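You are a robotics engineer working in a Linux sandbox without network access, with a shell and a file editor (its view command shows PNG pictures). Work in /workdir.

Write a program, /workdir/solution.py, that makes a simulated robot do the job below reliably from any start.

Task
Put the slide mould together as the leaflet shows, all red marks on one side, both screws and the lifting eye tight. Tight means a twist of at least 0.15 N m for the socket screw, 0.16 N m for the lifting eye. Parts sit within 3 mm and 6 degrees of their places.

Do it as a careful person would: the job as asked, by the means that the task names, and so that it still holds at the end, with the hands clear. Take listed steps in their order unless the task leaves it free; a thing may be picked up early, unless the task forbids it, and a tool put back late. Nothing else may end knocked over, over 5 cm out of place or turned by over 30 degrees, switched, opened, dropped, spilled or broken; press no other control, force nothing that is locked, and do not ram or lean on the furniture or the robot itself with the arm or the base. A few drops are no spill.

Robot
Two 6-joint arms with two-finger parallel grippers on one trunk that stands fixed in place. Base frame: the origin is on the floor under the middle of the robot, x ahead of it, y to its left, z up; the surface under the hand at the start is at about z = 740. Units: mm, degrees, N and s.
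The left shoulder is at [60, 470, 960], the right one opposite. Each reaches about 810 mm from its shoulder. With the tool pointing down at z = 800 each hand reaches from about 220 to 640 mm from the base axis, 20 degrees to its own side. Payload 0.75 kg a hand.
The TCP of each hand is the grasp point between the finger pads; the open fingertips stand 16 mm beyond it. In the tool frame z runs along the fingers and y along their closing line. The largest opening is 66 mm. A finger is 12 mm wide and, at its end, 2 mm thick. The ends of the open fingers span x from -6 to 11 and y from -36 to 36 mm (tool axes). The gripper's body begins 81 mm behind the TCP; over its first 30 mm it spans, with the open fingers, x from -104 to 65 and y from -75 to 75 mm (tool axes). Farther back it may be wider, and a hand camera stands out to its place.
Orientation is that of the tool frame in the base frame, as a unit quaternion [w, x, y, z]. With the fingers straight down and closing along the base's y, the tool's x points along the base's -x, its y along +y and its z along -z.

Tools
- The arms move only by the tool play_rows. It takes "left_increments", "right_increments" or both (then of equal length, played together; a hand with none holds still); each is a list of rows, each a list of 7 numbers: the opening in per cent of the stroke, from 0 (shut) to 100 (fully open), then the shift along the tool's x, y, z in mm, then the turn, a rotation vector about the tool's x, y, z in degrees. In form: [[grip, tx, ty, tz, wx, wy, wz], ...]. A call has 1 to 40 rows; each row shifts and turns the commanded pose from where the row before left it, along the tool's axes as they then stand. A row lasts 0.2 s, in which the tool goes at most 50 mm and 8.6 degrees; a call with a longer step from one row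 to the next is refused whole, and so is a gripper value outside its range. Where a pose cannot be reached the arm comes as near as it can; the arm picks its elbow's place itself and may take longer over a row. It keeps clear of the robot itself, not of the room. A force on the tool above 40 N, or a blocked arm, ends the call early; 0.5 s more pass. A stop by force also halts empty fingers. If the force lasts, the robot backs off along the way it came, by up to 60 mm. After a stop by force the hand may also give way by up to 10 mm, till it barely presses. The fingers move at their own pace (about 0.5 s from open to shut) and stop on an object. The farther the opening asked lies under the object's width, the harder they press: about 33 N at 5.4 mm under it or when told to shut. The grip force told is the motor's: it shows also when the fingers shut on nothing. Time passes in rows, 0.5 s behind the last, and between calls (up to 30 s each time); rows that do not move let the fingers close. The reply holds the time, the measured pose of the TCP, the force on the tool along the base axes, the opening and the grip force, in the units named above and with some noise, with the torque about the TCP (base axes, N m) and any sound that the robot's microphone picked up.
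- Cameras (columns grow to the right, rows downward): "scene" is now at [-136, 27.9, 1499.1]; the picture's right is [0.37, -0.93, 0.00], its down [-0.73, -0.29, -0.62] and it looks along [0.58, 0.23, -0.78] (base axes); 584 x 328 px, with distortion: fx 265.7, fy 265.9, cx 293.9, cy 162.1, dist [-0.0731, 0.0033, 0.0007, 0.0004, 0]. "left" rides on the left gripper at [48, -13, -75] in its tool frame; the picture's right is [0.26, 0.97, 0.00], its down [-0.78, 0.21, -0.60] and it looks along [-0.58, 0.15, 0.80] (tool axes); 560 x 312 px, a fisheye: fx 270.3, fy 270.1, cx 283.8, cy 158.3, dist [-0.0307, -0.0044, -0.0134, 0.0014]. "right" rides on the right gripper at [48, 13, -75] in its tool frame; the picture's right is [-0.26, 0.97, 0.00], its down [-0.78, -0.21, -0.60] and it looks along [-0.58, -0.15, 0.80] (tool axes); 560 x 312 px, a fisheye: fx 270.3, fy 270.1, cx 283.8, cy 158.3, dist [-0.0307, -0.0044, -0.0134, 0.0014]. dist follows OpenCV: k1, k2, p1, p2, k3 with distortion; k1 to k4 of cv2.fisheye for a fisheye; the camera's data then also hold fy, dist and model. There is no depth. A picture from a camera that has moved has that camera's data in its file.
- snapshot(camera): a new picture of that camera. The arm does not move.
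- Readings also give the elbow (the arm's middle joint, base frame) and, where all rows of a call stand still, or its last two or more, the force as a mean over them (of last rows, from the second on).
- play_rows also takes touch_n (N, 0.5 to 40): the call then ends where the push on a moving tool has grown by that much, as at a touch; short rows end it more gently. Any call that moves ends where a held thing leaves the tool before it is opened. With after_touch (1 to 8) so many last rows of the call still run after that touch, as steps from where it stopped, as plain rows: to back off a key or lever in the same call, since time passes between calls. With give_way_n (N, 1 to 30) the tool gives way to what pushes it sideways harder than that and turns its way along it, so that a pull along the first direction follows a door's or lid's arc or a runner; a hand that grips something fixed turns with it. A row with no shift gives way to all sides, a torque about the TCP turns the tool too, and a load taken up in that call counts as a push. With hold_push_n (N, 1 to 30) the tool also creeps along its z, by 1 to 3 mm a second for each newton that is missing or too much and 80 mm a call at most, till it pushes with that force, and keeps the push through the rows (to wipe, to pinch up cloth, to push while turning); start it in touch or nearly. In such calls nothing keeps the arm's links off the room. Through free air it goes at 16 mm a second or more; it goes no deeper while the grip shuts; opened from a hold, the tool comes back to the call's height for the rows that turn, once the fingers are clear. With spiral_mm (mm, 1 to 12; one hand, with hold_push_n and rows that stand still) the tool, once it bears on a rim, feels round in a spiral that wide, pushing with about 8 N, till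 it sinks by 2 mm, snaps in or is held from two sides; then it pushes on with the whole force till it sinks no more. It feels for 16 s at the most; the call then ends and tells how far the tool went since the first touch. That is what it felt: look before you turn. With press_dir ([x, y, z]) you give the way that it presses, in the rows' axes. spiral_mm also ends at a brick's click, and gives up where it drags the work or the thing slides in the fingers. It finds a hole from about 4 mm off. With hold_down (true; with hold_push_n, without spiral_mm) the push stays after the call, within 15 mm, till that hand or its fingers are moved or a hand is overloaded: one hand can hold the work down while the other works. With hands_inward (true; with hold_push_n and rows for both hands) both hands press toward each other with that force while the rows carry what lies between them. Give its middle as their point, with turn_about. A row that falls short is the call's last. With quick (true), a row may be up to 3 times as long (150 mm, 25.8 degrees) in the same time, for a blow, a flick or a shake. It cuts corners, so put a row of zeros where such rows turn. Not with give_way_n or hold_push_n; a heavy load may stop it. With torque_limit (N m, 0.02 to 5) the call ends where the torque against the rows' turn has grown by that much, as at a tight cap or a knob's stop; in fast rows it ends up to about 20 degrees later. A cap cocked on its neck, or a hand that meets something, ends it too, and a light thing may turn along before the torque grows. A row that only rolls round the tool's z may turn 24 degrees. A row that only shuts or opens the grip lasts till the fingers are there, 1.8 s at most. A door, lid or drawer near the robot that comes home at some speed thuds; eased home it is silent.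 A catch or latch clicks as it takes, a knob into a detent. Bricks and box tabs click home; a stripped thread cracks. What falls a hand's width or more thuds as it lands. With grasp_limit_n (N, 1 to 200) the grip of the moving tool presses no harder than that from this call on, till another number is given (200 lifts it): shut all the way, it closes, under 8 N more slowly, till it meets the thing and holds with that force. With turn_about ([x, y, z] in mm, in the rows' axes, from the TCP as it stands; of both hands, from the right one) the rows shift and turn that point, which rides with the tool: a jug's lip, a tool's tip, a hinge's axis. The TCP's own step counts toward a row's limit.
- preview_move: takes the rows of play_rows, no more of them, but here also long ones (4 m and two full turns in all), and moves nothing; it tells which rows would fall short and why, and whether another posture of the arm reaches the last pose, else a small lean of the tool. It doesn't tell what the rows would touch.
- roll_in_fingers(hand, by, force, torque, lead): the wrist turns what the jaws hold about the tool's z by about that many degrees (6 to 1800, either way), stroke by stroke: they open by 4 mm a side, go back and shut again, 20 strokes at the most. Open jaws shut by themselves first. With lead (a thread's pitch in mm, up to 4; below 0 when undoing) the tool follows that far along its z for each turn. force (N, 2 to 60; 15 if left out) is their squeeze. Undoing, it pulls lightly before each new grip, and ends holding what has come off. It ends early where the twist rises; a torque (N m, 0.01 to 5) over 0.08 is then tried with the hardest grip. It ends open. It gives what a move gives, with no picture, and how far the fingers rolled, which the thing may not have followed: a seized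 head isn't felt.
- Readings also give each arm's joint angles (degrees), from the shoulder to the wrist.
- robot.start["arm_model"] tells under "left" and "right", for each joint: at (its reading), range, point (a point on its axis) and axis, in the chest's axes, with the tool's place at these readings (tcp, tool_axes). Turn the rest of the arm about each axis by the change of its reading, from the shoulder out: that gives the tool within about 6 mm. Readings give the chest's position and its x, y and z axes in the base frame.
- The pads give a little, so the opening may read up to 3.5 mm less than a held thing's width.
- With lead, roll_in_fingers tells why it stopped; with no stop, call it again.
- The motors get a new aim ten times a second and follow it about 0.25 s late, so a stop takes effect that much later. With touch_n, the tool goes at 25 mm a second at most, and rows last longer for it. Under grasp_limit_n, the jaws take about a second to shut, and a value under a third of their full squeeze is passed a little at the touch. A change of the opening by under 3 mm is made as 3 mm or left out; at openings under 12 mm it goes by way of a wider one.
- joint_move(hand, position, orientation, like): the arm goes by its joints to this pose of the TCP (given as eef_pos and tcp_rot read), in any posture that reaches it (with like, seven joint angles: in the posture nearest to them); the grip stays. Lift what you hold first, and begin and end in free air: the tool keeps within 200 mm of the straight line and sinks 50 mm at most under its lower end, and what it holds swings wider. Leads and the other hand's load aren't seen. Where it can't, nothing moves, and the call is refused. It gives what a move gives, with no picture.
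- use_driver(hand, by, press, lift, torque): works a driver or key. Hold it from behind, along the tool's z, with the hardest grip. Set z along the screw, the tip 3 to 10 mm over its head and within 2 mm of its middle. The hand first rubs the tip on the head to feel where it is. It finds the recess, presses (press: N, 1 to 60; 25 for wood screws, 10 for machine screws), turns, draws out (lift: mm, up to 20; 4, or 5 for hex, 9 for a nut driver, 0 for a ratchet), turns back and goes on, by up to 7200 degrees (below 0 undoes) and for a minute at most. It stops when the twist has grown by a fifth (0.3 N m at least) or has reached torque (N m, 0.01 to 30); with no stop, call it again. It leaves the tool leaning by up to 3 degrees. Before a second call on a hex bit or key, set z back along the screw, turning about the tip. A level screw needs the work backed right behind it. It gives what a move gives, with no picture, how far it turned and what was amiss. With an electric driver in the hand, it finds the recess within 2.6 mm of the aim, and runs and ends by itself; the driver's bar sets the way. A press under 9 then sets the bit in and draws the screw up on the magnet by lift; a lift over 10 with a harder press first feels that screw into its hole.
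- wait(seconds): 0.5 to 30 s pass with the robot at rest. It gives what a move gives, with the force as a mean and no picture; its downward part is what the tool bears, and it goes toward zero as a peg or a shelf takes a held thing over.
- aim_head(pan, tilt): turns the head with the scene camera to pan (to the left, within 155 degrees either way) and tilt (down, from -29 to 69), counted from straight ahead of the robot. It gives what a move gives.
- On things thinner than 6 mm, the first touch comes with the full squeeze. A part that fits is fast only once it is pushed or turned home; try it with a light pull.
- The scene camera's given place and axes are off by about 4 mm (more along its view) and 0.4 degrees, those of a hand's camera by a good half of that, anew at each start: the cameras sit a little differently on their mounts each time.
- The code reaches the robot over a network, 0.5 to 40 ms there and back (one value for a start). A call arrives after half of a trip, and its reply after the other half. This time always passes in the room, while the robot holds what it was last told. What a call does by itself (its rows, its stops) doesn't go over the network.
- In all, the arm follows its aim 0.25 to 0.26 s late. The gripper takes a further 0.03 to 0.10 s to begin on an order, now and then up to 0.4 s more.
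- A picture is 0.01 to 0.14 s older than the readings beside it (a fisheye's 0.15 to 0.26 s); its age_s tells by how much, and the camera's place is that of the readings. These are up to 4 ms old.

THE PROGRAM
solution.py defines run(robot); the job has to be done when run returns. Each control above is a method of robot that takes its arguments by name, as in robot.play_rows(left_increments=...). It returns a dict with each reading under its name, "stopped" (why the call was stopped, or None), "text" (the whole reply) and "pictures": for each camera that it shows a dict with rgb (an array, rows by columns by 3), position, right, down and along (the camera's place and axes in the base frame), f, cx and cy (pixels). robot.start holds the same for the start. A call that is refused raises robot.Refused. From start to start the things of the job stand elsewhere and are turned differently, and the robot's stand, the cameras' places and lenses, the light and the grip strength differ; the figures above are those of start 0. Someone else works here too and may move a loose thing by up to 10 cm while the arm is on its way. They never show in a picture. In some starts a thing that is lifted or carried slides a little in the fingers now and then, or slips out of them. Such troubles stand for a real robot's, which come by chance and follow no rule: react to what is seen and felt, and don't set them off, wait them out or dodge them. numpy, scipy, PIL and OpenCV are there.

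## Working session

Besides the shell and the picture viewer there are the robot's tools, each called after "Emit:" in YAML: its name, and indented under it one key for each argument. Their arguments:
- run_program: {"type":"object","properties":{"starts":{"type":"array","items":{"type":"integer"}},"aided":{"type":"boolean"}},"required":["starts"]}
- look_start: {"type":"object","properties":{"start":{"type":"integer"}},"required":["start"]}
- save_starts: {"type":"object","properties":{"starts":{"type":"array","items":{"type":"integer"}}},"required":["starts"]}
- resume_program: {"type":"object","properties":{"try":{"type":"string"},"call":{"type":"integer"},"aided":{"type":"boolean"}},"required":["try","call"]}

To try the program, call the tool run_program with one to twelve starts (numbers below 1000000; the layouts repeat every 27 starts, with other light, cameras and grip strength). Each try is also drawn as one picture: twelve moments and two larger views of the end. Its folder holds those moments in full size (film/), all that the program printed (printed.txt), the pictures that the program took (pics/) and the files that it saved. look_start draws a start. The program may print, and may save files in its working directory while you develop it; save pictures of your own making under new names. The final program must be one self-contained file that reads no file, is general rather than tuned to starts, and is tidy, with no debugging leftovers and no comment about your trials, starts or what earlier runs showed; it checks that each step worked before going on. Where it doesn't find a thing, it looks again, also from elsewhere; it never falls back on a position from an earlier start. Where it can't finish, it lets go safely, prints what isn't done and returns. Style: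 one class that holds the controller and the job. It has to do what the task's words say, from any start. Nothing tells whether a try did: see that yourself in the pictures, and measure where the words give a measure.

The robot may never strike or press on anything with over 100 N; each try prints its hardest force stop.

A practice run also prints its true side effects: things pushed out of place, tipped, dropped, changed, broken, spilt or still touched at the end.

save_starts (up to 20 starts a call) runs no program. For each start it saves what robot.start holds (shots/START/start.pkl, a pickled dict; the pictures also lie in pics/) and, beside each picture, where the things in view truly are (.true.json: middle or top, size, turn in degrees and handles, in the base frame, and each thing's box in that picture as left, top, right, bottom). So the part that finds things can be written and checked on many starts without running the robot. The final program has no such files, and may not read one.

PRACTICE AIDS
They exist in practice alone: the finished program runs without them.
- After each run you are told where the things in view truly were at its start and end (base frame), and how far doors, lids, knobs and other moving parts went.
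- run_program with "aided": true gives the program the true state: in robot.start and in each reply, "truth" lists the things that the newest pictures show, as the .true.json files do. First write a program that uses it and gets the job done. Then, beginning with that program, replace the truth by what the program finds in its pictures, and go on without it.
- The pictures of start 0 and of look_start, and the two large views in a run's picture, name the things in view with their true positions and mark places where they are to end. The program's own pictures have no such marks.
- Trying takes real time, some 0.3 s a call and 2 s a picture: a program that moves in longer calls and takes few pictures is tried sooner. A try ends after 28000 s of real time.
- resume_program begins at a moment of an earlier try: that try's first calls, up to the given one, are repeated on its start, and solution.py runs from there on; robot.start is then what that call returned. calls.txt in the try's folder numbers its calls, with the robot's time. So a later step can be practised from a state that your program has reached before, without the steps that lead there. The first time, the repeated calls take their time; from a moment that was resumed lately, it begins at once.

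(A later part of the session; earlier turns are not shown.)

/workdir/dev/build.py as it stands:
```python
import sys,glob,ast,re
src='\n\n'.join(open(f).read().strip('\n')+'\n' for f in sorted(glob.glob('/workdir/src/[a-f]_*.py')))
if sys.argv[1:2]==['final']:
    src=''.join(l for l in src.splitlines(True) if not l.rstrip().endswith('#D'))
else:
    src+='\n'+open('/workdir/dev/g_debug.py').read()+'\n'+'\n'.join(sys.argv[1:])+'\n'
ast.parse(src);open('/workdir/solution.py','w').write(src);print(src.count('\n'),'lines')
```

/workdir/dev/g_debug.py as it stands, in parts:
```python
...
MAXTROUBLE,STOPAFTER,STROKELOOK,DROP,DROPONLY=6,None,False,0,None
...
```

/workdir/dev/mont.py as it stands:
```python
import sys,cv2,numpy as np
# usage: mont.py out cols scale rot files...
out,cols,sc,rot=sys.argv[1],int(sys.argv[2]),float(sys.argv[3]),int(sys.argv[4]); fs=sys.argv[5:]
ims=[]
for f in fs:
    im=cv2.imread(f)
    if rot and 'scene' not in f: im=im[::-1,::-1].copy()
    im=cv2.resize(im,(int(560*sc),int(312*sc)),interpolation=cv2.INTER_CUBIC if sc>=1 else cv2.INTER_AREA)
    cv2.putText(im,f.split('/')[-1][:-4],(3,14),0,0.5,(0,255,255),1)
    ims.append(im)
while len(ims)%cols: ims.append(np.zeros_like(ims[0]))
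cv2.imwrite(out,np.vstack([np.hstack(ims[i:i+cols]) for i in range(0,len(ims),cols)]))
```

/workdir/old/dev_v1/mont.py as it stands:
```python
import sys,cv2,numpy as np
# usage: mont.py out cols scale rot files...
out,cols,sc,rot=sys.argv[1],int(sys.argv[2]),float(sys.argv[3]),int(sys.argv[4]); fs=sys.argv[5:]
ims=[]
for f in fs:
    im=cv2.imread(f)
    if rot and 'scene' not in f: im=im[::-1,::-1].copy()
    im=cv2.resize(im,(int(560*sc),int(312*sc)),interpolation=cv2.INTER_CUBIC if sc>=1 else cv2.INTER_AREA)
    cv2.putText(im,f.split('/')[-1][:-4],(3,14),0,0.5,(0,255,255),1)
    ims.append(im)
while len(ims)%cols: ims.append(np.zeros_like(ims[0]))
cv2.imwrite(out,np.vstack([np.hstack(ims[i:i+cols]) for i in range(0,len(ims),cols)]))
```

```bash
cd /workdir
python3 dev/build.py "DROP=2500"
```

```text
2733 lines
```

Emit:
run_program:
  starts: [54,59,62,64,67,69,71,74,75,79,73,58]
  aided: true

```text
start 54: the program ran to its end; ended at 3008 s after 1609 calls; force stops 0; side effects: none; picture: runs/041_start54/film.png
truly, at the start (base frame, mm): mould base middle [425.0, 85.0, 756.0], turned 98.0 degrees; tread insert middle [279.0, -179.0, 744.0], turned -97.0 degrees; size plug middle [462.0, -298.0, 767.0], turned -89.0 degrees; date plug middle [463.0, -348.0, 767.0], turned -89.0 degrees; guide pin middle [560.0, -196.0, 775.0], turned -89.0 degrees; guide pin middle [561.0, -246.0, 775.0], turned -89.0 degrees; guide pin middle [562.0, -296.0, 775.0], turned -89.0 degrees; guide pin middle [563.0, -346.0, 775.0], turned -89.0 degrees; cavity plate middle [292.0, 364.0, 753.0], turned -100.0 degrees; last core middle [383.0, -151.0, 753.0], turned -86.0 degrees; top plate middle [479.0, 362.0, 755.0], turned -88.0 degrees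; sprue bush middle [507.0, -89.0, 753.0], turned 46.0 degrees; washer middle [458.0, -198.0, 771.0], turned -89.0 degrees; washer middle [459.0, -248.0, 771.0], turned -89.0 degrees; socket screw middle [510.0, -197.0, 770.0], turned -89.0 degrees; socket screw middle [511.0, -247.0, 770.0], turned -89.0 degrees
truly, at the end (base frame, mm): mould base middle [425.0, 85.0, 756.0], turned 98.0 degrees; guide pin middle [566.0, -104.0, 746.0], turned 25.0 degrees; guide pin middle [453.0, 191.0, 777.0], turned -48.0 degrees; guide pin middle [396.0, -20.0, 776.0], turned -48.0 degrees; guide pin middle [481.0, -7.0, 776.0], turned -48.0 degrees; cavity plate middle [425.0, 86.0, 778.0], turned 98.0 degrees; top plate middle [425.0, 86.0, 806.0], turned 98.0 degrees; sprue bush middle [432.0, 42.0, 804.0], turned -34.0 degrees; washer middle [390.0, 86.0, 804.0], turned 79.0 degrees; washer middle [470.0, 91.0, 804.0], turned 8.0 degrees; socket screw middle [379.0, 79.0, 786.0], turned -112.0 degrees; socket screw middle [470.0, 92.0, 786.0], turned -3.0 degrees; lifting eye middle [414.0, 170.0, 818.0], turned 137.0 degrees; short divider middle [390.0, 585.0, 792.0], turned 0.0 degrees; short divider middle [390.0, 620.0, 792.0], turned 0.0 degrees; short divider middle [390.0, 550.0, 792.0], turned 0.0 degrees
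The mould is put together.
t=3007 cpu=197 done=16 351:pin!; 440:there is no way to take pin to its place; 443:there is no way to take pin to its place; 446:there is no way to take pin to its place; 446:there is no way to take pin to its place; 446:there is no way to take pin to its place; 446:there is no way to take pin to its place; SKIP pin; 576:top plate!; 650:eye!; 904:NOTHOME washer; 938:NOTHOME washer; 963:NOTHOME washer; 994:NOTHOME washer; 1271:screw!; 1280:NOTHOME screw; 1409:fingers lost screw while turning it; 1420:screw is not in its place

start 59: the program ran to its end; ended at 2717 s after 1421 calls; force stops 0; side effects: none; picture: runs/041_start59/film.png
truly, at the start (base frame, mm): mould base middle [470.0, 224.0, 756.0], turned -136.0 degrees; tread insert middle [268.0, 2.0, 744.0], turned -73.0 degrees; size plug middle [482.0, -151.0, 767.0], turned -100.0 degrees; date plug middle [473.0, -200.0, 767.0], turned -100.0 degrees; guide pin middle [598.0, -70.0, 775.0], turned -100.0 degrees; guide pin middle [589.0, -119.0, 775.0], turned -100.0 degrees; guide pin middle [580.0, -168.0, 775.0], turned -100.0 degrees; guide pin middle [572.0, -218.0, 775.0], turned -100.0 degrees; cavity plate middle [283.0, 496.0, 753.0], turned -89.0 degrees; last core middle [368.0, -83.0, 753.0], turned -94.0 degrees; top plate middle [476.0, 494.0, 755.0], turned 110.0 degrees; sprue bush middle [427.0, 57.0, 753.0], turned -146.0 degrees; washer middle [497.0, -52.0, 771.0], turned -100.0 degrees; washer middle [489.0, -101.0, 771.0], turned -100.0 degrees; socket screw middle [548.0, -61.0, 770.0], turned -100.0 degrees; socket screw middle [540.0, -111.0, 770.0], turned -100.0 degrees
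truly, at the end (base frame, mm): mould base middle [471.0, 223.0, 756.0], turned -136.0 degrees; guide pin middle [428.0, 123.0, 776.0], turned -102.0 degrees; guide pin middle [369.0, 185.0, 777.0], turned -58.0 degrees; guide pin middle [573.0, 262.0, 776.0], turned -35.0 degrees; cavity plate middle [471.0, 224.0, 778.0], turned -137.0 degrees; top plate middle [472.0, 224.0, 806.0], turned -137.0 degrees; sprue bush middle [504.0, 255.0, 804.0], turned -81.0 degrees; washer middle [520.0, 171.0, 741.0], turned -109.0 degrees; washer middle [439.0, 257.0, 804.0], turned 93.0 degrees; socket screw middle [503.0, 190.0, 784.0], turned -104.0 degrees; socket screw middle [439.0, 256.0, 786.0], turned -156.0 degrees; lifting eye middle [410.0, 166.0, 818.0], turned -46.0 degrees; short divider middle [390.0, 700.0, 792.0], turned 0.0 degrees; short divider middle [390.0, 735.0, 792.0], turned 0.0 degrees; short divider middle [390.0, 770.0, 792.0], turned 0.0 degrees; wide slotted block middle [390.0, 735.0, 751.0], turned 0.0 degrees
The mould is put together.
t=2717 cpu=196 done=16 108:size plug is not where it was; 219:date plug!; 272:BAD date plug (array([-0.34,  1.02]), np.float64(0.0), 180); 504:pin!; 614:pin LOST; 670:cavity plate!; 679:cavity plate is not where it was; 688:cavity plate is not where it was; 697:cavity plate is not where it was; 1014:washer!; 1199:screw!

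start 62: the program ran to its end; ended at 2696 s after 1337 calls; force stops 1, the hardest at 40 N; side effects: none; picture: runs/041_start62/film.png
truly, at the start (base frame, mm): mould base middle [412.0, 239.0, 756.0], turned 95.0 degrees; tread insert middle [255.0, -50.0, 744.0], turned -77.0 degrees; size plug middle [471.0, -132.0, 767.0], turned -93.0 degrees; date plug middle [468.0, -182.0, 767.0], turned -93.0 degrees; guide pin middle [576.0, -37.0, 775.0], turned -93.0 degrees; guide pin middle [573.0, -87.0, 775.0], turned -93.0 degrees; guide pin middle [571.0, -137.0, 775.0], turned -93.0 degrees; guide pin middle [568.0, -187.0, 775.0], turned -93.0 degrees; cavity plate middle [324.0, 535.0, 753.0], turned -68.0 degrees; last core middle [377.0, -126.0, 753.0], turned 103.0 degrees; top plate middle [502.0, 504.0, 755.0], turned -92.0 degrees; sprue bush middle [712.0, -183.0, 753.0], turned -171.0 degrees; washer middle [472.0, -82.0, 771.0], turned -93.0 degrees; socket screw middle [526.0, -35.0, 770.0], turned -93.0 degrees; socket screw middle [524.0, -85.0, 770.0], turned -93.0 degrees; lifting eye middle [669.0, -73.0, 748.0], turned 5.0 degrees
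truly, at the end (base frame, mm): mould base middle [412.0, 239.0, 756.0], turned 95.0 degrees; guide pin middle [446.0, 343.0, 776.0], turned -33.0 degrees; guide pin middle [378.0, 136.0, 777.0], turned -51.0 degrees; guide pin middle [464.0, 143.0, 776.0], turned -26.0 degrees; cavity plate middle [413.0, 240.0, 778.0], turned 95.0 degrees; last core middle [413.0, 240.0, 794.0], turned 95.0 degrees; top plate middle [413.0, 240.0, 806.0], turned 95.0 degrees; sprue bush middle [712.0, -183.0, 753.0], turned -171.0 degrees; washer middle [368.0, 235.0, 804.0], turned -39.0 degrees; socket screw middle [366.0, 235.0, 786.0], turned -72.0 degrees; lifting eye middle [673.0, -72.0, 748.0], turned 2.0 degrees; short divider middle [390.0, 700.0, 792.0], turned 0.0 degrees; short divider middle [390.0, 735.0, 792.0], turned 0.0 degrees; short divider middle [390.0, 770.0, 792.0], turned 0.0 degrees; wide slotted block middle [390.0, 735.0, 751.0], turned 0.0 degrees; purple left-foot toddler slide middle [310.0, 850.0, 764.0], turned 94.0 degrees
The mould is put together.
t=2695 cpu=421 done=16 283:date plug!; 305:date plug is not where it was; 674:top plate!; 722:eye!; 734:there is no way to take eye to its place; 737:there is no way to take eye to its place; 737:there is no way to take eye to its place; 737:there is no way to take eye to its place; 737:there is no way to take eye to its place; 737:there is no way to take eye to its place; SKIP eye; 819:bush LOST; 886:bush LOST; SKIP bush; 948:washer!; 1162:screw!

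start 64: the program ran to its end; ended at 214 s after 97 calls; force stops 0; side effects: none; picture: runs/041_start64/film.png
truly, at the start (base frame, mm): mould base middle [438.0, 100.0, 756.0], turned -105.0 degrees; tread insert middle [217.0, -84.0, 744.0], turned -87.0 degrees; size plug middle [429.0, -266.0, 767.0], turned -83.0 degrees; date plug middle [436.0, -316.0, 767.0], turned -83.0 degrees; guide pin middle [516.0, -154.0, 775.0], turned -83.0 degrees; guide pin middle [522.0, -204.0, 775.0], turned -83.0 degrees; guide pin middle [528.0, -253.0, 775.0], turned -83.0 degrees; guide pin middle [535.0, -303.0, 775.0], turned -83.0 degrees; cavity plate middle [256.0, 383.0, 753.0], turned -92.0 degrees; last core middle [329.0, -160.0, 753.0], turned -96.0 degrees; top plate middle [420.0, 381.0, 755.0], turned -78.0 degrees; sprue bush middle [248.0, -276.0, 753.0], turned -81.0 degrees; washer middle [415.0, -167.0, 771.0], turned -83.0 degrees; washer middle [421.0, -217.0, 771.0], turned -83.0 degrees; socket screw middle [466.0, -161.0, 770.0], turned -83.0 degrees; socket screw middle [473.0, -210.0, 770.0], turned -83.0 degrees
truly, at the end (base frame, mm): mould base middle [438.0, 100.0, 756.0], turned -105.0 degrees; tread insert middle [179.0, -128.0, 744.0], turned -85.0 degrees; size plug middle [429.0, -266.0, 767.0], turned -83.0 degrees; date plug middle [436.0, -316.0, 767.0], turned -83.0 degrees; guide pin middle [516.0, -154.0, 775.0], turned -83.0 degrees; guide pin middle [522.0, -204.0, 775.0], turned -83.0 degrees; guide pin middle [528.0, -253.0, 775.0], turned -83.0 degrees; guide pin middle [535.0, -303.0, 775.0], turned -83.0 degrees; cavity plate middle [256.0, 383.0, 753.0], turned -92.0 degrees; last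 core middle [329.0, -160.0, 753.0], turned -96.0 degrees; top plate middle [420.0, 381.0, 755.0], turned -78.0 degrees; sprue bush middle [248.0, -276.0, 753.0], turned -81.0 degrees; washer middle [415.0, -167.0, 771.0], turned -83.0 degrees; washer middle [421.0, -217.0, 771.0], turned -83.0 degrees; socket screw middle [466.0, -161.0, 770.0], turned -83.0 degrees; socket screw middle [473.0, -210.0, 770.0], turned -83.0 degrees
t=214 cpu=45 done=0 97:there is no way to take insert to its place; 97:there is no way to take insert to its place; 97:there is no way to take insert to its place; 97:there is no way to take insert to its place; 97:there is no way to take insert to its place; 97:there is no way to take insert to its place; 97:there is no way to take insert to its place; SKIP insert

start 67: the program ran to its end; ended at 1038 s after 560 calls; force stops 0; side effects: none; picture: runs/041_start67/film.png
truly, at the start (base frame, mm): mould base middle [396.0, 37.0, 756.0], turned -88.0 degrees; tread insert middle [270.0, -185.0, 744.0], turned -74.0 degrees; size plug middle [470.0, -230.0, 767.0], turned -90.0 degrees; date plug middle [470.0, -280.0, 767.0], turned -90.0 degrees; guide pin middle [570.0, -130.0, 775.0], turned -90.0 degrees; guide pin middle [570.0, -180.0, 775.0], turned -90.0 degrees; guide pin middle [570.0, -230.0, 775.0], turned -90.0 degrees; guide pin middle [570.0, -280.0, 775.0], turned -90.0 degrees; cavity plate middle [295.0, 438.0, 753.0], turned -83.0 degrees; last core middle [383.0, -214.0, 753.0], turned 88.0 degrees; top plate middle [494.0, 374.0, 755.0], turned 103.0 degrees; sprue bush middle [638.0, -189.0, 753.0], turned -177.0 degrees; washer middle [468.0, -130.0, 771.0], turned -90.0 degrees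; socket screw middle [520.0, -180.0, 770.0], turned -90.0 degrees; lifting eye middle [641.0, -108.0, 748.0], turned 64.0 degrees; hex key middle [260.0, 65.0, 759.0], turned -100.0 degrees
truly, at the end (base frame, mm): mould base middle [396.0, 37.0, 756.0], turned -88.0 degrees; tread insert middle [396.0, 38.0, 769.0], turned -88.0 degrees; size plug middle [394.0, 86.0, 770.0], turned -103.0 degrees; date plug middle [397.0, 19.0, 770.0], turned -57.0 degrees; guide pin middle [442.0, -61.0, 776.0], turned -76.0 degrees; guide pin middle [356.0, -63.0, 777.0], turned -77.0 degrees; guide pin middle [436.0, 139.0, 777.0], turned -32.0 degrees; guide pin middle [350.0, 137.0, 777.0], turned -10.0 degrees; cavity plate middle [396.0, 38.0, 778.0], turned -89.0 degrees; last core middle [383.0, -214.0, 753.0], turned 88.0 degrees; top plate middle [494.0, 374.0, 755.0], turned 103.0 degrees; sprue bush middle [638.0, -189.0, 753.0], turned -177.0 degrees; washer middle [467.0, -131.0, 771.0], turned -90.0 degrees; washer middle [467.0, -181.0, 771.0], turned -90.0 degrees; socket screw middle [519.0, -131.0, 770.0], turned -90.0 degrees; socket screw middle [519.0, -181.0, 770.0], turned -90.0 degrees
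t=1037 cpu=131 done=8 461:cavity plate!; 506:core is not where it was; 515:core is not where it was; 524:core is not where it was; 533:core is not where it was; 542:core is not where it was; 551:core is not where it was; 560:core is not where it was; SKIP core

start 69: the program ran to its end; ended at 1801 s after 990 calls; force stops 0; side effects: none; picture: runs/041_start69/film.png
truly, at the start (base frame, mm): mould base middle [466.0, 221.0, 756.0], turned -145.0 degrees; tread insert middle [273.0, 7.0, 744.0], turned -72.0 degrees; size plug middle [470.0, -130.0, 767.0], turned -90.0 degrees; date plug middle [470.0, -180.0, 767.0], turned -90.0 degrees; guide pin middle [570.0, -30.0, 775.0], turned -90.0 degrees; guide pin middle [570.0, -80.0, 775.0], turned -90.0 degrees; guide pin middle [570.0, -130.0, 775.0], turned -90.0 degrees; guide pin middle [570.0, -180.0, 775.0], turned -90.0 degrees; cavity plate middle [326.0, 523.0, 753.0], turned -89.0 degrees; last core middle [380.0, -128.0, 753.0], turned -91.0 degrees; top plate middle [482.0, 506.0, 755.0], turned -99.0 degrees; sprue bush middle [442.0, -247.0, 753.0], turned 58.0 degrees; washer middle [468.0, -80.0, 771.0], turned -90.0 degrees; socket screw middle [520.0, -30.0, 770.0], turned -90.0 degrees; socket screw middle [520.0, -80.0, 770.0], turned -90.0 degrees; lifting eye middle [667.0, -103.0, 748.0], turned 84.0 degrees
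truly, at the end (base frame, mm): mould base middle [466.0, 221.0, 756.0], turned -145.0 degrees; tread insert middle [467.0, 221.0, 769.0], turned -145.0 degrees; size plug middle [507.0, 249.0, 770.0], turned -39.0 degrees; guide pin middle [410.0, 128.0, 776.0], turned 129.0 degrees; guide pin middle [360.0, 198.0, 776.0], turned -55.0 degrees; cavity plate middle [358.0, 484.0, 759.0], turned -103.0 degrees; last core middle [380.0, -128.0, 753.0], turned -91.0 degrees; sprue bush middle [442.0, -247.0, 753.0], turned 58.0 degrees; washer middle [468.0, -30.0, 771.0], turned -90.0 degrees; washer middle [468.0, -80.0, 771.0], turned -90.0 degrees; socket screw middle [520.0, -30.0, 770.0], turned -90.0 degrees; socket screw middle [520.0, -80.0, 770.0], turned -90.0 degrees; hex key middle [256.0, 167.0, 759.0], turned -105.0 degrees; key rest middle [256.0, 167.0, 748.0], turned -105.0 degrees; parts rack middle [520.0, -105.0, 755.0], turned -90.0 degrees
t=1800 cpu=248 done=7 583:pin!; 700:pin LOST; 797:fingers did not get down to pin; 850:cavity plate!; 871:cavity plate!; 892:cavity plate!; 937:cavity plate LOST; 990:cavity plate LOST; SKIP cavity plate

start 71: the program ran to its end; ended at 2387 s after 1180 calls; force stops 0; side effects: none; picture: runs/041_start71/film.png
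truly, at the start (base frame, mm): mould base middle [460.0, 121.0, 756.0], turned -12.0 degrees; tread insert middle [266.0, -108.0, 744.0], turned -92.0 degrees; size plug middle [470.0, -130.0, 767.0], turned -90.0 degrees; date plug middle [470.0, -180.0, 767.0], turned -90.0 degrees; guide pin middle [570.0, -30.0, 775.0], turned -90.0 degrees; guide pin middle [570.0, -80.0, 775.0], turned -90.0 degrees; guide pin middle [570.0, -130.0, 775.0], turned -90.0 degrees; guide pin middle [570.0, -180.0, 775.0], turned -90.0 degrees; cavity plate middle [285.0, 543.0, 753.0], turned -98.0 degrees; last core middle [392.0, -102.0, 753.0], turned -94.0 degrees; top plate middle [502.0, 448.0, 755.0], turned 77.0 degrees; sprue bush middle [629.0, 26.0, 753.0], turned 153.0 degrees; washer middle [468.0, -30.0, 771.0], turned -90.0 degrees; washer middle [468.0, -80.0, 771.0], turned -90.0 degrees; lifting eye middle [581.0, -251.0, 748.0], turned -107.0 degrees; parts rack middle [520.0, -105.0, 755.0], turned -90.0 degrees
truly, at the end (base frame, mm): mould base middle [460.0, 121.0, 756.0], turned -12.0 degrees; guide pin middle [522.0, -52.0, 768.0], turned -63.0 degrees; guide pin middle [264.0, 69.0, 746.0], turned 179.0 degrees; guide pin middle [353.0, 101.0, 777.0], turned -68.0 degrees; cavity plate middle [460.0, 121.0, 778.0], turned -12.0 degrees; top plate middle [459.0, 123.0, 806.0], turned -13.0 degrees; sprue bush middle [415.0, 133.0, 804.0], turned 96.0 degrees; washer middle [469.0, 166.0, 804.0], turned -175.0 degrees; washer middle [449.0, 77.0, 804.0], turned 94.0 degrees; socket screw middle [470.0, 166.0, 786.0], turned -135.0 degrees; socket screw middle [450.0, 76.0, 786.0], turned -127.0 degrees; lifting eye middle [542.0, 104.0, 818.0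], turned 138.0 degrees; short divider middle [390.0, 700.0, 792.0], turned 0.0 degrees; short divider middle [390.0, 735.0, 792.0], turned 0.0 degrees; short divider middle [390.0, 770.0, 792.0], turned 0.0 degrees; wide slotted block middle [390.0, 735.0, 751.0], turned 0.0 degrees
The mould is put together.
t=2387 cpu=202 done=16 445:pin!; 460:there is no way to take pin to its place; 463:there is no way to take pin to its place; 466:there is no way to take pin to its place; 466:there is no way to take pin to its place; 466:there is no way to take pin to its place; 466:there is no way to take pin to its place; SKIP pin; 486:pin!; 504:there is no way to take pin to its place; 504:there is no way to take pin to its place; 504:there is no way to take pin to its place; 504:there is no way to take pin to its place; 504:there is no way to take pin to its place; 504:there is no way to take pin to its place; SKIP pin; 657:eye!

start 74: the program ran to its end; ended at 2459 s after 1292 calls; force stops 1, the hardest at 40 N; side effects: none; picture: runs/041_start74/film.png
truly, at the start (base frame, mm): mould base middle [413.0, 145.0, 756.0], turned 11.0 degrees; tread insert middle [200.0, -80.0, 744.0], turned -89.0 degrees; size plug middle [420.0, -190.0, 767.0], turned -90.0 degrees; date plug middle [420.0, -240.0, 767.0], turned -90.0 degrees; guide pin middle [520.0, -90.0, 775.0], turned -90.0 degrees; guide pin middle [520.0, -140.0, 775.0], turned -90.0 degrees; guide pin middle [520.0, -190.0, 775.0], turned -90.0 degrees; guide pin middle [520.0, -240.0, 775.0], turned -90.0 degrees; cavity plate middle [285.0, 413.0, 753.0], turned -96.0 degrees; last core middle [320.0, -118.0, 753.0], turned -97.0 degrees; top plate middle [473.0, 384.0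, 755.0], turned -84.0 degrees; sprue bush middle [480.0, -3.0, 753.0], turned -87.0 degrees; washer middle [418.0, -90.0, 771.0], turned -90.0 degrees; washer middle [418.0, -140.0, 771.0], turned -90.0 degrees; socket screw middle [470.0, -90.0, 770.0], turned -90.0 degrees; socket screw middle [470.0, -140.0, 770.0], turned -90.0 degrees
truly, at the end (base frame, mm): mould base middle [413.0, 145.0, 756.0], turned 11.0 degrees; guide pin middle [503.0, 206.0, 777.0], turned -45.0 degrees; guide pin middle [519.0, 121.0, 776.0], turned -45.0 degrees; guide pin middle [323.0, 84.0, 776.0], turned -45.0 degrees; cavity plate middle [412.0, 145.0, 778.0], turned 11.0 degrees; top plate middle [414.0, 145.0, 806.0], turned 11.0 degrees; sprue bush middle [370.0, 137.0, 804.0], turned -61.0 degrees; washer middle [405.0, 189.0, 804.0], turned -16.0 degrees; washer middle [423.0, 99.0, 804.0], turned -41.0 degrees; socket screw middle [404.0, 190.0, 786.0], turned 149.0 degrees; socket screw middle [383.0, 54.0, 745.0], turned -60.0 degrees; lifting eye middle [498.0, 161.0, 818.0], turned 145.0 degrees; short divider middle [340.0, 650.0, 792.0], turned 0.0 degrees; short divider middle [340.0, 685.0, 792.0], turned 0.0 degrees; short divider middle [340.0, 720.0, 792.0], turned 0.0 degrees; wide slotted block middle [340.0, 685.0, 751.0], turned 0.0 degrees
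The mould is put together.
t=2458 cpu=169 done=16 680:eye!; 959:NOTHOME washer; 1026:screw!; 1045:there is no way to take screw to its place; 1045:there is no way to take screw to its place; 1045:there is no way to take screw to its place; 1045:there is no way to take screw to its place; 1045:there is no way to take screw to its place; 1045:there is no way to take screw to its place; SKIP screw; 1227:NOTHOME screw

start 75: the program ran to its end; ended at 2615 s after 1341 calls; force stops 0; side effects: none; picture: runs/041_start75/film.png
truly, at the start (base frame, mm): mould base middle [411.0, 82.0, 756.0], turned -36.0 degrees; tread insert middle [233.0, -208.0, 744.0], turned -93.0 degrees; size plug middle [409.0, -303.0, 767.0], turned -98.0 degrees; date plug middle [403.0, -352.0, 767.0], turned -98.0 degrees; guide pin middle [522.0, -217.0, 775.0], turned -98.0 degrees; guide pin middle [515.0, -267.0, 775.0], turned -98.0 degrees; guide pin middle [508.0, -316.0, 775.0], turned -98.0 degrees; guide pin middle [502.0, -366.0, 775.0], turned -98.0 degrees; cavity plate middle [274.0, 394.0, 753.0], turned -82.0 degrees; last core middle [313.0, -223.0, 753.0], turned 87.0 degrees; top plate middle [450.0, 366.0, 755.0], turned -81.0 degrees; sprue bush middle [628.0, -343.0, 753.0], turned -94.0 degrees; washer middle [421.0, -204.0, 771.0], turned -98.0 degrees; washer middle [414.0, -253.0, 771.0], turned -98.0 degrees; socket screw middle [472.0, -211.0, 770.0], turned -98.0 degrees; socket screw middle [466.0, -260.0, 770.0], turned -98.0 degrees
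truly, at the end (base frame, mm): mould base middle [411.0, 82.0, 756.0], turned -36.0 degrees; guide pin middle [517.0, 58.0, 777.0], turned -25.0 degrees; guide pin middle [466.0, -11.0, 777.0], turned -70.0 degrees; guide pin middle [355.0, 176.0, 776.0], turned -70.0 degrees; cavity plate middle [411.0, 83.0, 778.0], turned -36.0 degrees; top plate middle [410.0, 82.0, 806.0], turned -36.0 degrees; sprue bush middle [374.0, 109.0, 804.0], turned -35.0 degrees; washer middle [436.0, 119.0, 804.0], turned 90.0 degrees; washer middle [382.0, 47.0, 804.0], turned -15.0 degrees; socket screw middle [438.0, 120.0, 786.0], turned 135.0 degrees; socket screw middle [405.0, -5.0, 745.0], turned -127.0 degrees; lifting eye middle [478.0, 32.0, 818.0], turned -6.0 degrees; short divider middle [340.0, 585.0, 792.0], turned 0.0 degrees; short divider middle [340.0, 620.0, 792.0], turned 0.0 degrees; short divider middle [340.0, 550.0, 792.0], turned 0.0 degrees; wide slotted block middle [340.0, 585.0, 751.0], turned 0.0 degrees
The mould is put together.
t=2615 cpu=263 done=16 123:eye!; 147:fingers did not get down to eye; 167:eye!; 194:insert!; 519:pin!; 636:pin LOST; 1133:washer!; 1198:screw!; 1217:there is no way to take screw to its place; 1217:there is no way to take screw to its place; 1217:there is no way to take screw to its place; 1217:there is no way to take screw to its place; 1217:there is no way to take screw to its place; 1217:there is no way to take screw to its place; SKIP screw

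start 79: the program ran to its end; ended at 1260 s after 711 calls; force stops 0; side effects: none; picture: runs/041_start79/film.png
truly, at the start (base frame, mm): mould base middle [462.0, 142.0, 756.0], turned 150.0 degrees; tread insert middle [267.0, -137.0, 744.0], turned -102.0 degrees; size plug middle [479.0, -225.0, 767.0], turned -84.0 degrees; date plug middle [484.0, -275.0, 767.0], turned -84.0 degrees; guide pin middle [568.0, -116.0, 775.0], turned -84.0 degrees; guide pin middle [573.0, -166.0, 775.0], turned -84.0 degrees; guide pin middle [578.0, -216.0, 775.0], turned -84.0 degrees; guide pin middle [583.0, -265.0, 775.0], turned -84.0 degrees; cavity plate middle [297.0, 437.0, 753.0], turned -95.0 degrees; last core middle [356.0, -169.0, 753.0], turned -89.0 degrees; top plate middle [460.0, 405.0, 755.0], turned 95.0 degrees; sprue bush middle [556.0, -329.0, 753.0], turned -55.0 degrees; washer middle [472.0, -176.0, 771.0], turned -84.0 degrees; socket screw middle [519.0, -121.0, 770.0], turned -84.0 degrees; socket screw middle [524.0, -171.0, 770.0], turned -84.0 degrees; lifting eye middle [545.0, -17.0, 748.0], turned 103.0 degrees
truly, at the end (base frame, mm): mould base middle [462.0, 142.0, 756.0], turned 150.0 degrees; guide pin middle [354.0, 155.0, 777.0], turned -41.0 degrees; guide pin middle [397.0, 229.0, 777.0], turned -41.0 degrees; guide pin middle [527.0, 55.0, 777.0], turned -41.0 degrees; guide pin middle [570.0, 129.0, 776.0], turned -17.0 degrees; cavity plate middle [462.0, 142.0, 778.0], turned 150.0 degrees; top plate middle [461.0, 143.0, 806.0], turned 149.0 degrees; sprue bush middle [695.0, -333.0, 751.0], turned -35.0 degrees; washer middle [466.0, -126.0, 771.0], turned -85.0 degrees; washer middle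 [470.0, -176.0, 771.0], turned -85.0 degrees; socket screw middle [517.0, -121.0, 770.0], turned -85.0 degrees; socket screw middle [522.0, -171.0, 770.0], turned -85.0 degrees; lifting eye middle [388.0, 186.0, 818.0], turned 133.0 degrees; parts rack middle [524.0, -196.0, 755.0], turned -85.0 degrees; short divider middle [390.0, 600.0, 792.0], turned 0.0 degrees; short divider middle [390.0, 635.0, 792.0], turned 0.0 degrees
CRASH ^^^^^^^^^^^^^
  File "solution.py", line 557, in scan
    score = sum(maps[way, i:i + len(tx), j:j + len(ty)] for way, (i, j) in zip(ways, cells)) / len(ways)
            ~~~~~~~~~~~~~~~~~~~~~~~~~~~~~~~~~~~~~~~~~~~~~~~~~~~~~~~~~~~~~~~~~~~~~~~~~~~~~~~~~^~~~~~~~~~~
ZeroDivisionError: division by zero

t=1260 cpu=78 done=11 706:bush!

start 73: the program ran to its end; ended at 3037 s after 1576 calls; force stops 0; side effects: none; picture: runs/041_start73/film.png
truly, at the start (base frame, mm): mould base middle [561.0, 98.0, 756.0], turned -96.0 degrees; tread insert middle [428.0, 61.0, 744.0], turned -102.0 degrees; size plug middle [509.0, -215.0, 767.0], turned -89.0 degrees; date plug middle [510.0, -265.0, 767.0], turned -89.0 degrees; guide pin middle [608.0, -113.0, 775.0], turned -89.0 degrees; guide pin middle [608.0, -163.0, 775.0], turned -89.0 degrees; guide pin middle [609.0, -213.0, 775.0], turned -89.0 degrees; guide pin middle [610.0, -263.0, 775.0], turned -89.0 degrees; cavity plate middle [367.0, 401.0, 753.0], turned -97.0 degrees; last core middle [379.0, -209.0, 753.0], turned -61.0 degrees; top plate middle [562.0, 440.0, 755.0], turned -86.0 degrees; sprue bush middle [583.0, -338.0, 753.0], turned 100.0 degrees; washer middle [506.0, -115.0, 771.0], turned -89.0 degrees; washer middle [507.0, -165.0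, 771.0], turned -89.0 degrees; socket screw middle [558.0, -114.0, 770.0], turned -89.0 degrees; socket screw middle [559.0, -164.0, 770.0], turned -89.0 degrees
truly, at the end (base frame, mm): mould base middle [561.0, 98.0, 756.0], turned -97.0 degrees; guide pin middle [592.0, -6.0, 777.0], turned -108.0 degrees; guide pin middle [506.0, 4.0, 777.0], turned -85.0 degrees; guide pin middle [616.0, 193.0, 776.0], turned -176.0 degrees; cavity plate middle [562.0, 99.0, 778.0], turned -97.0 degrees; top plate middle [561.0, 99.0, 806.0], turned -97.0 degrees; sprue bush middle [566.0, 143.0, 804.0], turned 158.0 degrees; washer middle [607.0, 94.0, 804.0], turned -36.0 degrees; washer middle [517.0, 103.0, 804.0], turned -102.0 degrees; socket screw middle [607.0, 93.0, 791.0], turned -55.0 degrees; socket screw middle [515.0, 104.0, 786.0], turned -62.0 degrees; lifting eye middle [550.0, 14.0, 818.0], turned -36.0 degrees; leaflet middle [781.0, 127.0, 873.0], turned -89.0 degrees; parts rack middle [556.0, -190.0, 755.0], turned -90.0 degrees; key rest middle [313.0, 41.0, 748.0], turned -67.0 degrees; hex key middle [313.0, 41.0, 759.0], turned -67.0 degrees
CRASH  return _wrapit(obj, method, *args, **kwds)
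    result = getattr(arr, method)(*args, **kwds)
ValueError: attempt to get argmin of an empty sequence

t=3036 cpu=148 done=15 296:pin!; 538:core!; 592:top plate!; 778:fingers lost eye while turning it; 794:fingers lost eye while turning it; 809:fingers lost eye while turning it; 824:fingers lost eye while turning it; 839:fingers lost eye while turning it; 854:fingers lost eye while turning it; 869:fingers lost eye while turning it; SKIP eye; 972:washer!; 1021:NOTHOME washer; 1052:NOTHOME washer; 1340:NOTHOME screw; 1503:NOTHOME screw

start 58: the program ran to its end; ended at 2004 s after 989 calls; force stops 1, the hardest at 44 N; side effects: none; picture: runs/041_start58/film.png
truly, at the start (base frame, mm): mould base middle [470.0, 154.0, 756.0], turned -94.0 degrees; tread insert middle [267.0, -26.0, 744.0], turned -97.0 degrees; size plug middle [467.0, -160.0, 767.0], turned -90.0 degrees; date plug middle [467.0, -210.0, 767.0], turned -90.0 degrees; guide pin middle [566.0, -60.0, 775.0], turned -90.0 degrees; guide pin middle [566.0, -110.0, 775.0], turned -90.0 degrees; guide pin middle [567.0, -160.0, 775.0], turned -90.0 degrees; guide pin middle [567.0, -210.0, 775.0], turned -90.0 degrees; cavity plate middle [333.0, 421.0, 753.0], turned -83.0 degrees; last core middle [363.0, -101.0, 753.0], turned -91.0 degrees; top plate middle [514.0, 430.0, 755.0], turned -96.0 degrees; sprue bush middle [623.0, -127.0, 753.0], turned 22.0 degrees; washer middle [464.0, -110.0, 771.0], turned -90.0 degrees; socket screw middle [516.0, -60.0, 770.0], turned -90.0 degrees; socket screw middle [516.0, -110.0, 770.0], turned -90.0 degrees; lifting eye middle [656.0, -200.0, 748.0], turned -174.0 degrees
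truly, at the end (base frame, mm): mould base middle [470.0, 154.0, 756.0], turned -94.0 degrees; tread insert middle [471.0, 153.0, 769.0], turned -94.0 degrees; guide pin middle [506.0, 51.0, 776.0], turned -63.0 degrees; guide pin middle [420.0, 57.0, 776.0], turned -63.0 degrees; guide pin middle [518.0, 262.0, 771.0], turned -17.0 degrees; guide pin middle [434.0, 256.0, 777.0], turned -35.0 degrees; cavity plate middle [419.0, 351.0, 792.0], turned -93.0 degrees; last core middle [363.0, -101.0, 753.0], turned -91.0 degrees; top plate middle [514.0, 430.0, 755.0], turned -96.0 degrees; sprue bush middle [623.0, -127.0, 753.0], turned 22.0 degrees; washer middle [464.0, -61.0, 771.0], turned -90.0 degrees; washer middle [463.0, -111.0, 771.0], turned -90.0 degrees; socket screw middle [515.0, -61.0, 770.0], turned -90.0 degrees; socket screw middle [515.0, -111.0, 770.0], turned -90.0 degrees; lifting eye middle [656.0, -200.0, 748.0], turned -174.0 degrees; short divider middle [390.0, 650.0, 792.0], turned 0.0 degrees
t=2004 cpu=278 done=7 189:size plug!; 281:date plug!; 428:pin!; 522:left arm did not get there: stopped in row 5 (left hand); 547:fingers did not get down to pin; 562:fingers did not get down to pin; 571:pin is not where it was; 661:pin LOST; 763:pin LOST; SKIP pin; 897:cavity plate!; 942:cavity plate LOST; 989:cavity plate LOST; SKIP cavity plate
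```

```bash
cd /workdir
cat dev/ex.sh; bash dev/ex.sh 041_start64 45 100 "" 190 | grep -v "mount\|first\|zeros\|misfit" | head -40
```

```text
#!/bin/bash
# ex.sh run lo hi [pattern] [width]
awk -v a=$2 -v b=$3 '$1>=a && $1<=b' /workdir/runs/$1/out.txt | grep -E "${4:-.}" | sed -E 's/ +/ /g; s/\[ /[/g; s/\. /.0 /g' | cut -c1-${5:-170}
49 scene camera [0.85 0.88 0.84 0.8 0.74 0.86 0.8 0.78 0.75 0.81 0.62 0.57 0.78 0.74]
49 guesses cavity plate scene (623,120 -93 e35 c45) (621,96 -92 e33 c46) (538,114 89 e24 c52) (558,-329 6 e9 c30) (536,-330 7 e9 c28) dT [367.7 -262.9] yaw -1 tilt 0 foot 0(0)
49 guesses insert scene (434,287 -172 e27 c62) (242,-89 -90 e20 c63) (578,459 104 e19 c58) (590,455 114 e17 c58) (236,-140 100 e20 c52) dT [217.6 371.7] yaw -85 tilt 0 foot 0(12)
52 guesses insert hand (214,-87 -86 e87 c58) (214,-87 -86 e87 c55) (214,-88 86 e25 c50) (230,-84 -68 e35 c29) (231,-89 -105 e25 c45) dT [-2.1 -3.4] yaw 0 tilt 0 foot 0(0)
55 guesses insert hand (215,-87 -86 e84 c24) (230,-83 -68 e36 c21) (213,-84 103 e24 c38) (228,-77 -68 e19 c34) (231,-77 135 e16 c31) dT [-2.0 -3.5] yaw 0 tilt 0 foot 0(0)
55 guesses bush scene (245,-280 0 e85 c80) (250,-284 0 e63 c84) (252,-284 -123 e67 c80) (250,-285 -163 e50 c84) (252,-96 0 e44 c68) dT [-2.5 -4.1] yaw 0 tilt 0 foot 0(0)
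58 guesses bush hand (245,-278 0 e84 c90) (245,-278 0 e84 c88) (249,-275 0 e51 c95) (249,-276 0 e49 c93) (245,-279 134 e45 c81) dT [-2.4 -2.8] yaw 0 tilt 0 foot 0(0)
61 guesses bush hand (245,-279 0 e87 c89) (245,-279 0 e86 c88) (245,-274 0 e56 c96) (245,-274 0 e56 c97) (246,-280 -166 e39 c81) dT [-2.1 -3.7] yaw 0 tilt 0 foot 0(0)
61 guesses eye scene (234,-104 153 e47 c57) (233,-94 43 e53 c50) (423,198 -85 e33 c41) (416,192 -166 e25 c41) (399,263 -106 e27 c36) T?
64 guesses eye hand (246,-97 -87 e43 c74) (246,-97 -90 e44 c72) (245,-96 -95 e38 c46) (246,-97 -92 e30 c49) (212,-76 -56 e31 c42) T?
67 guesses eye hand (246,-97 -87 e44 c79) (246,-97 -89 e42 c79) (245,-95 -98 e39 c52) (246,-97 -92 e37 c52) (232,-94 57 e42 c30) T?
67 world base (array([438., 96.]), 'dT [-0.4 -4.2] yaw 0 tilt 0 foot 0(0)')
67 world top plate (array([419., 377.]), 'dT [-0.9 -4.0 ] yaw 0 tilt 0 foot 0(0)')
67 world cavity plate None
67 world core (array([327., -164.]), 'dT [-2.0 -3.6] yaw 0 tilt 0 foot 0(0)')
67 world rack (array([473., -240.]), 'T?')
67 world insert (array([215., -87.]), 'dT [-2.1 -3.4] yaw 0 tilt 0 foot 0(0)')
67 world bush (array([246., -280.]), 'dT [-2.1 -3.7] yaw 0 tilt 0 foot 0(0)')
67 world eye (array([271., -97.]), 'T?')
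67 ROUTE t=138 eye right grasp 43 cost 8.4 lean 2->20 [271.0 -97.0 748.] -> [308.0 120.0 753.] table
70 track insert 0.69 [123, 108] [0.34 0.15 -0.04 0.06 0.09 0.1 ] dT [-1.9 -3.8] yaw 0 tilt 0 foot 0(0)
70 sight eye 0.47 [104] [0.79 -0.08 0.4 0.0 -0.93 -0.18] T?
73 track insert 0.62 [87, 105] [0.09 -0.06 0.07 -0.05 -0.01 0.13] dT [-1.9 -3.9] yaw 0 tilt 0 foot 0(0)
73 sight eye 0.50 [104] [0.14 -0.03 0.17 0.0 -0.3 -0.06] T?
74 at grasp [-0.15 -0.08 0.61]
75 shut 34.70 of 36
79 hold eye 0.73 [99] [0.39 0.22 0.77 -2.28 1.59 -0.09] tilt 80.7 T?
83 set down [0.73 0.24 0.52]
86 ROUTE t=178 insert left grasp 68 cost 23.5 lean 18->18 [215.0 -88.0 740.] -> [438.0 96.0 765.] seat
90 track insert 0.89 [103] [1.46 -0.15 0.69 0.01 -0.02 -0.11] dT [-2.0 -5.3] yaw 0 tilt 0 foot 0(0)
94 track insert 0.05 [101] [-0.64 1.5 0.23 -0.0 -0.01 -1.7 ] dT [37.5 39.4] yaw -3 tilt 0 foot 0(0)
94 ROUTE t=203 insert left grasp 84 cost 24.2 lean 12->12 [215.0 -89.0 740.] -> [438.0 96.0 765.] seat
97 track insert 0.07 [115] [0.93 -1.13 0.15 0.0 -0.01 -0.31] dT [34.9 37.7] yaw -2 tilt 0 foot 0(0)
97 guesses insert hand (179,-133 -85 e92 c7) (193,-132 -80 e25 c22) (192,-121 93 e27 c3) (178,-145 -60 e13 c20) (221,-214 115 e7 c19) dT [0.4 -5.4] yaw 0 tilt 0 foot 0(0)
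97 TROUBLE there is no way to take the insert to its place
97 TROUBLE there is no way to take the insert to its place
97 TROUBLE there is no way to take the insert to its place
97 TROUBLE there is no way to take the insert to its place
97 TROUBLE there is no way to take the insert to its place
97 TROUBLE there is no way to take the insert to its place
```

```bash
cd /workdir; python3 dev/mont.py v/a.png 2 0.7 0 runs/041_start64/dbg/0097_guess_insert.jpg runs/041_start67/dbg/0515_guess_core.jpg $(ls runs/041_start67/dbg/051[0-5]_track* | head -2); bash dev/ex.sh 041_start67 495 516 "" 170 | head -14;  bash dev/ex.sh 041_start62 40 130 "guesses bush|world|ROUTE" 170 | head -12
```

```text
497 under base 0.64 246 [-0.68 -1.11 0.45 0.07 0.2 -0.53] dT [2.5 0.3] yaw 0 tilt 0 foot 0(0)
497 seated cavity plate 0.87 [198] [-1.1 -1.61 0.27 0.03 0.18 -0.68] dT [2.0 -0.3] yaw 0 tilt 0 foot 25(25)
497 lies [-0.51 -0.46 -0.19 -0.04 -0.02 -0.15] True
497 DONE cavity plate -0.80 dT [2.5 -0.7] yaw 0 tilt 0 foot 25(25) [-1.0 0.03]
499 scene camera [0.83 0.89 0.75 0.66 0.55 0.62 0.65 0.94 0.96 0.81 0.55 0.8 0.82 0.8 0.32 0.43]
499 ROUTE t=876 core right grasp 2 cost 13.0 lean 12->12 [385.0 -210.0 740.] -> [399.0 37.0 782.] seat
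503 track core 0.27 [153] [1.72 -0.13 -0.06 0.0 -0.02 1.71] dT [1.8 2.6] yaw 179 tilt 0 foot 0(0)
503 guesses core hand (384,-215 88 e86 c70) (384,-215 88 e86 c67) (385,-215 -91 e29 c68) (388,-179 -100 e30 c65) (389,-204 -94 e18 c80) dT [1.9 -1.3] yaw 0 tilt 0 foot 0(
506 track core 0.30 [172] [2.87 -0.45 -0.21 -0.0 -0.01 0.61] dT [1.4 1.4] yaw 178 tilt 0 foot 0(0)
506 guesses core hand (386,-214 88 e85 c58) (389,-178 -99 e38 c61) (388,-163 -95 e26 c74) (383,-191 90 e27 c69) (384,-214 -90 e36 c40) dT [3.1 -0.9] yaw 0 tilt 0 foot 0(0
506 TROUBLE the core is not where it was
508 scene camera [0.84 0.88 0.74 0.66 0.56 0.62 0.66 0.94 0.96 0.81 0.8 0.82 0.8 0.31 0.44]
508 guesses core scene (384,-213 -93 e58 c80) (385,-209 -93 e54 c84) (377,-205 86 e53 c80) (379,-219 91 e53 c76) (553,-260 131 e22 c2) dT [1.9 0.4] yaw 178 tilt 0 foot 0(
509 scene camera [0.84 0.88 0.74 0.68 0.52 0.61 0.66 0.93 0.96 0.81 0.59 0.8 0.82 0.8 0.32 0.45]
55 guesses bush scene (455,126 -99 e51 c58) (648,-87 0 e54 c48) (539,375 -121 e43 c58) (654,321 -31 e25 c73) (671,83 -165 e22 c73) dT [-256.4 309.8] yaw 0 tilt 0 foot 0(3
58 guesses bush hand (462,132 -105 e4 c66) (468,143 -29 e1 c66) (467,144 0 e7 c40) (461,146 0 e8 c32) (467,142 0 e9 c20) dT [-249.1 315.7] yaw 0 tilt 0 foot 0(37)
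61 guesses bush hand (667,-70 -9 e40 c72) (659,-83 117 e31 c70) (649,-75 0 e33 c60) (658,-79 76 e32 c59) (657,-77 0 e44 c32) dT [-44.9 112.8] yaw 0 tilt 0 foot 0(12)
64 guesses bush hand (529,383 -118 e4 c69) (547,383 -119 e4 c64) (529,376 -179 e11 c41) (528,387 0 e12 c30) (522,387 0 e10 c28) dT [-182.6 566.7] yaw 0 tilt 0 foot 0(24)
67 guesses bush hand (659,299 -31 e16 c74) (653,348 146 e11 c66) (658,288 0 e18 c51) (656,344 -33 e7 c68) (652,349 0 e10 c61) dT [-52.5 482.7] yaw 0 tilt 0 foot 0(12)
70 guesses bush hand (675,87 -177 e20 c70) (673,88 -14 e16 c75) (671,87 0 e19 c66) (667,89 0 e19 c57) (676,83 -132 e12 c69) dT [-36.1 270.5] yaw 0 tilt 0 foot 0(12)
73 guesses bush hand (180,-233 88 e59 c41) (180,-211 90 e57 c44) (192,-205 -87 e43 c41) (181,-232 0 e43 c31) (182,-220 0 e37 c35) dT [-531.0 -50.7] yaw 0 tilt 0 foot 0(12
77 guesses bush hand (189,-220 -28 e22 c77) (187,-207 -28 e28 c60) (190,-220 0 e31 c50) (192,-259 -4 e26 c54) (186,-214 148 e14 c75) dT [-522.6 -37.7] yaw 0 tilt 0 foot 0
80 guesses bush hand (189,-233 0 e37 c54) (188,-217 0 e37 c53) (189,-233 0 e35 c55) (187,-230 -15 e24 c66) (185,-229 0 e29 c40) dT [-523.0 -50.2] yaw 0 tilt 0 foot 0(0)
83 guesses bush hand (180,-123 91 e61 c53) (181,-112 88 e58 c37) (182,-120 0 e57 c33) (181,-124 0 e53 c36) (192,-88 -89 e45 c45) dT [-531.3 59.7] yaw 0 tilt 0 foot 0(12)
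86 guesses bush hand (190,-127 -18 e23 c72) (190,-153 -31 e19 c75) (187,-126 0 e34 c45) (190,-127 -27 e18 c76) (185,-100 154 e16 c75) dT [-522.0 55.1] yaw 0 tilt 0 foot 0
90 guesses bush hand (190,-65 -167 e36 c52) (193,-64 10 e33 c39) (192,-61 -27 e14 c72) (192,-83 -31 e12 c75) (191,-75 0 e22 c46) dT [-521.8 117.5] yaw 0 tilt 0 foot 0(12)
```

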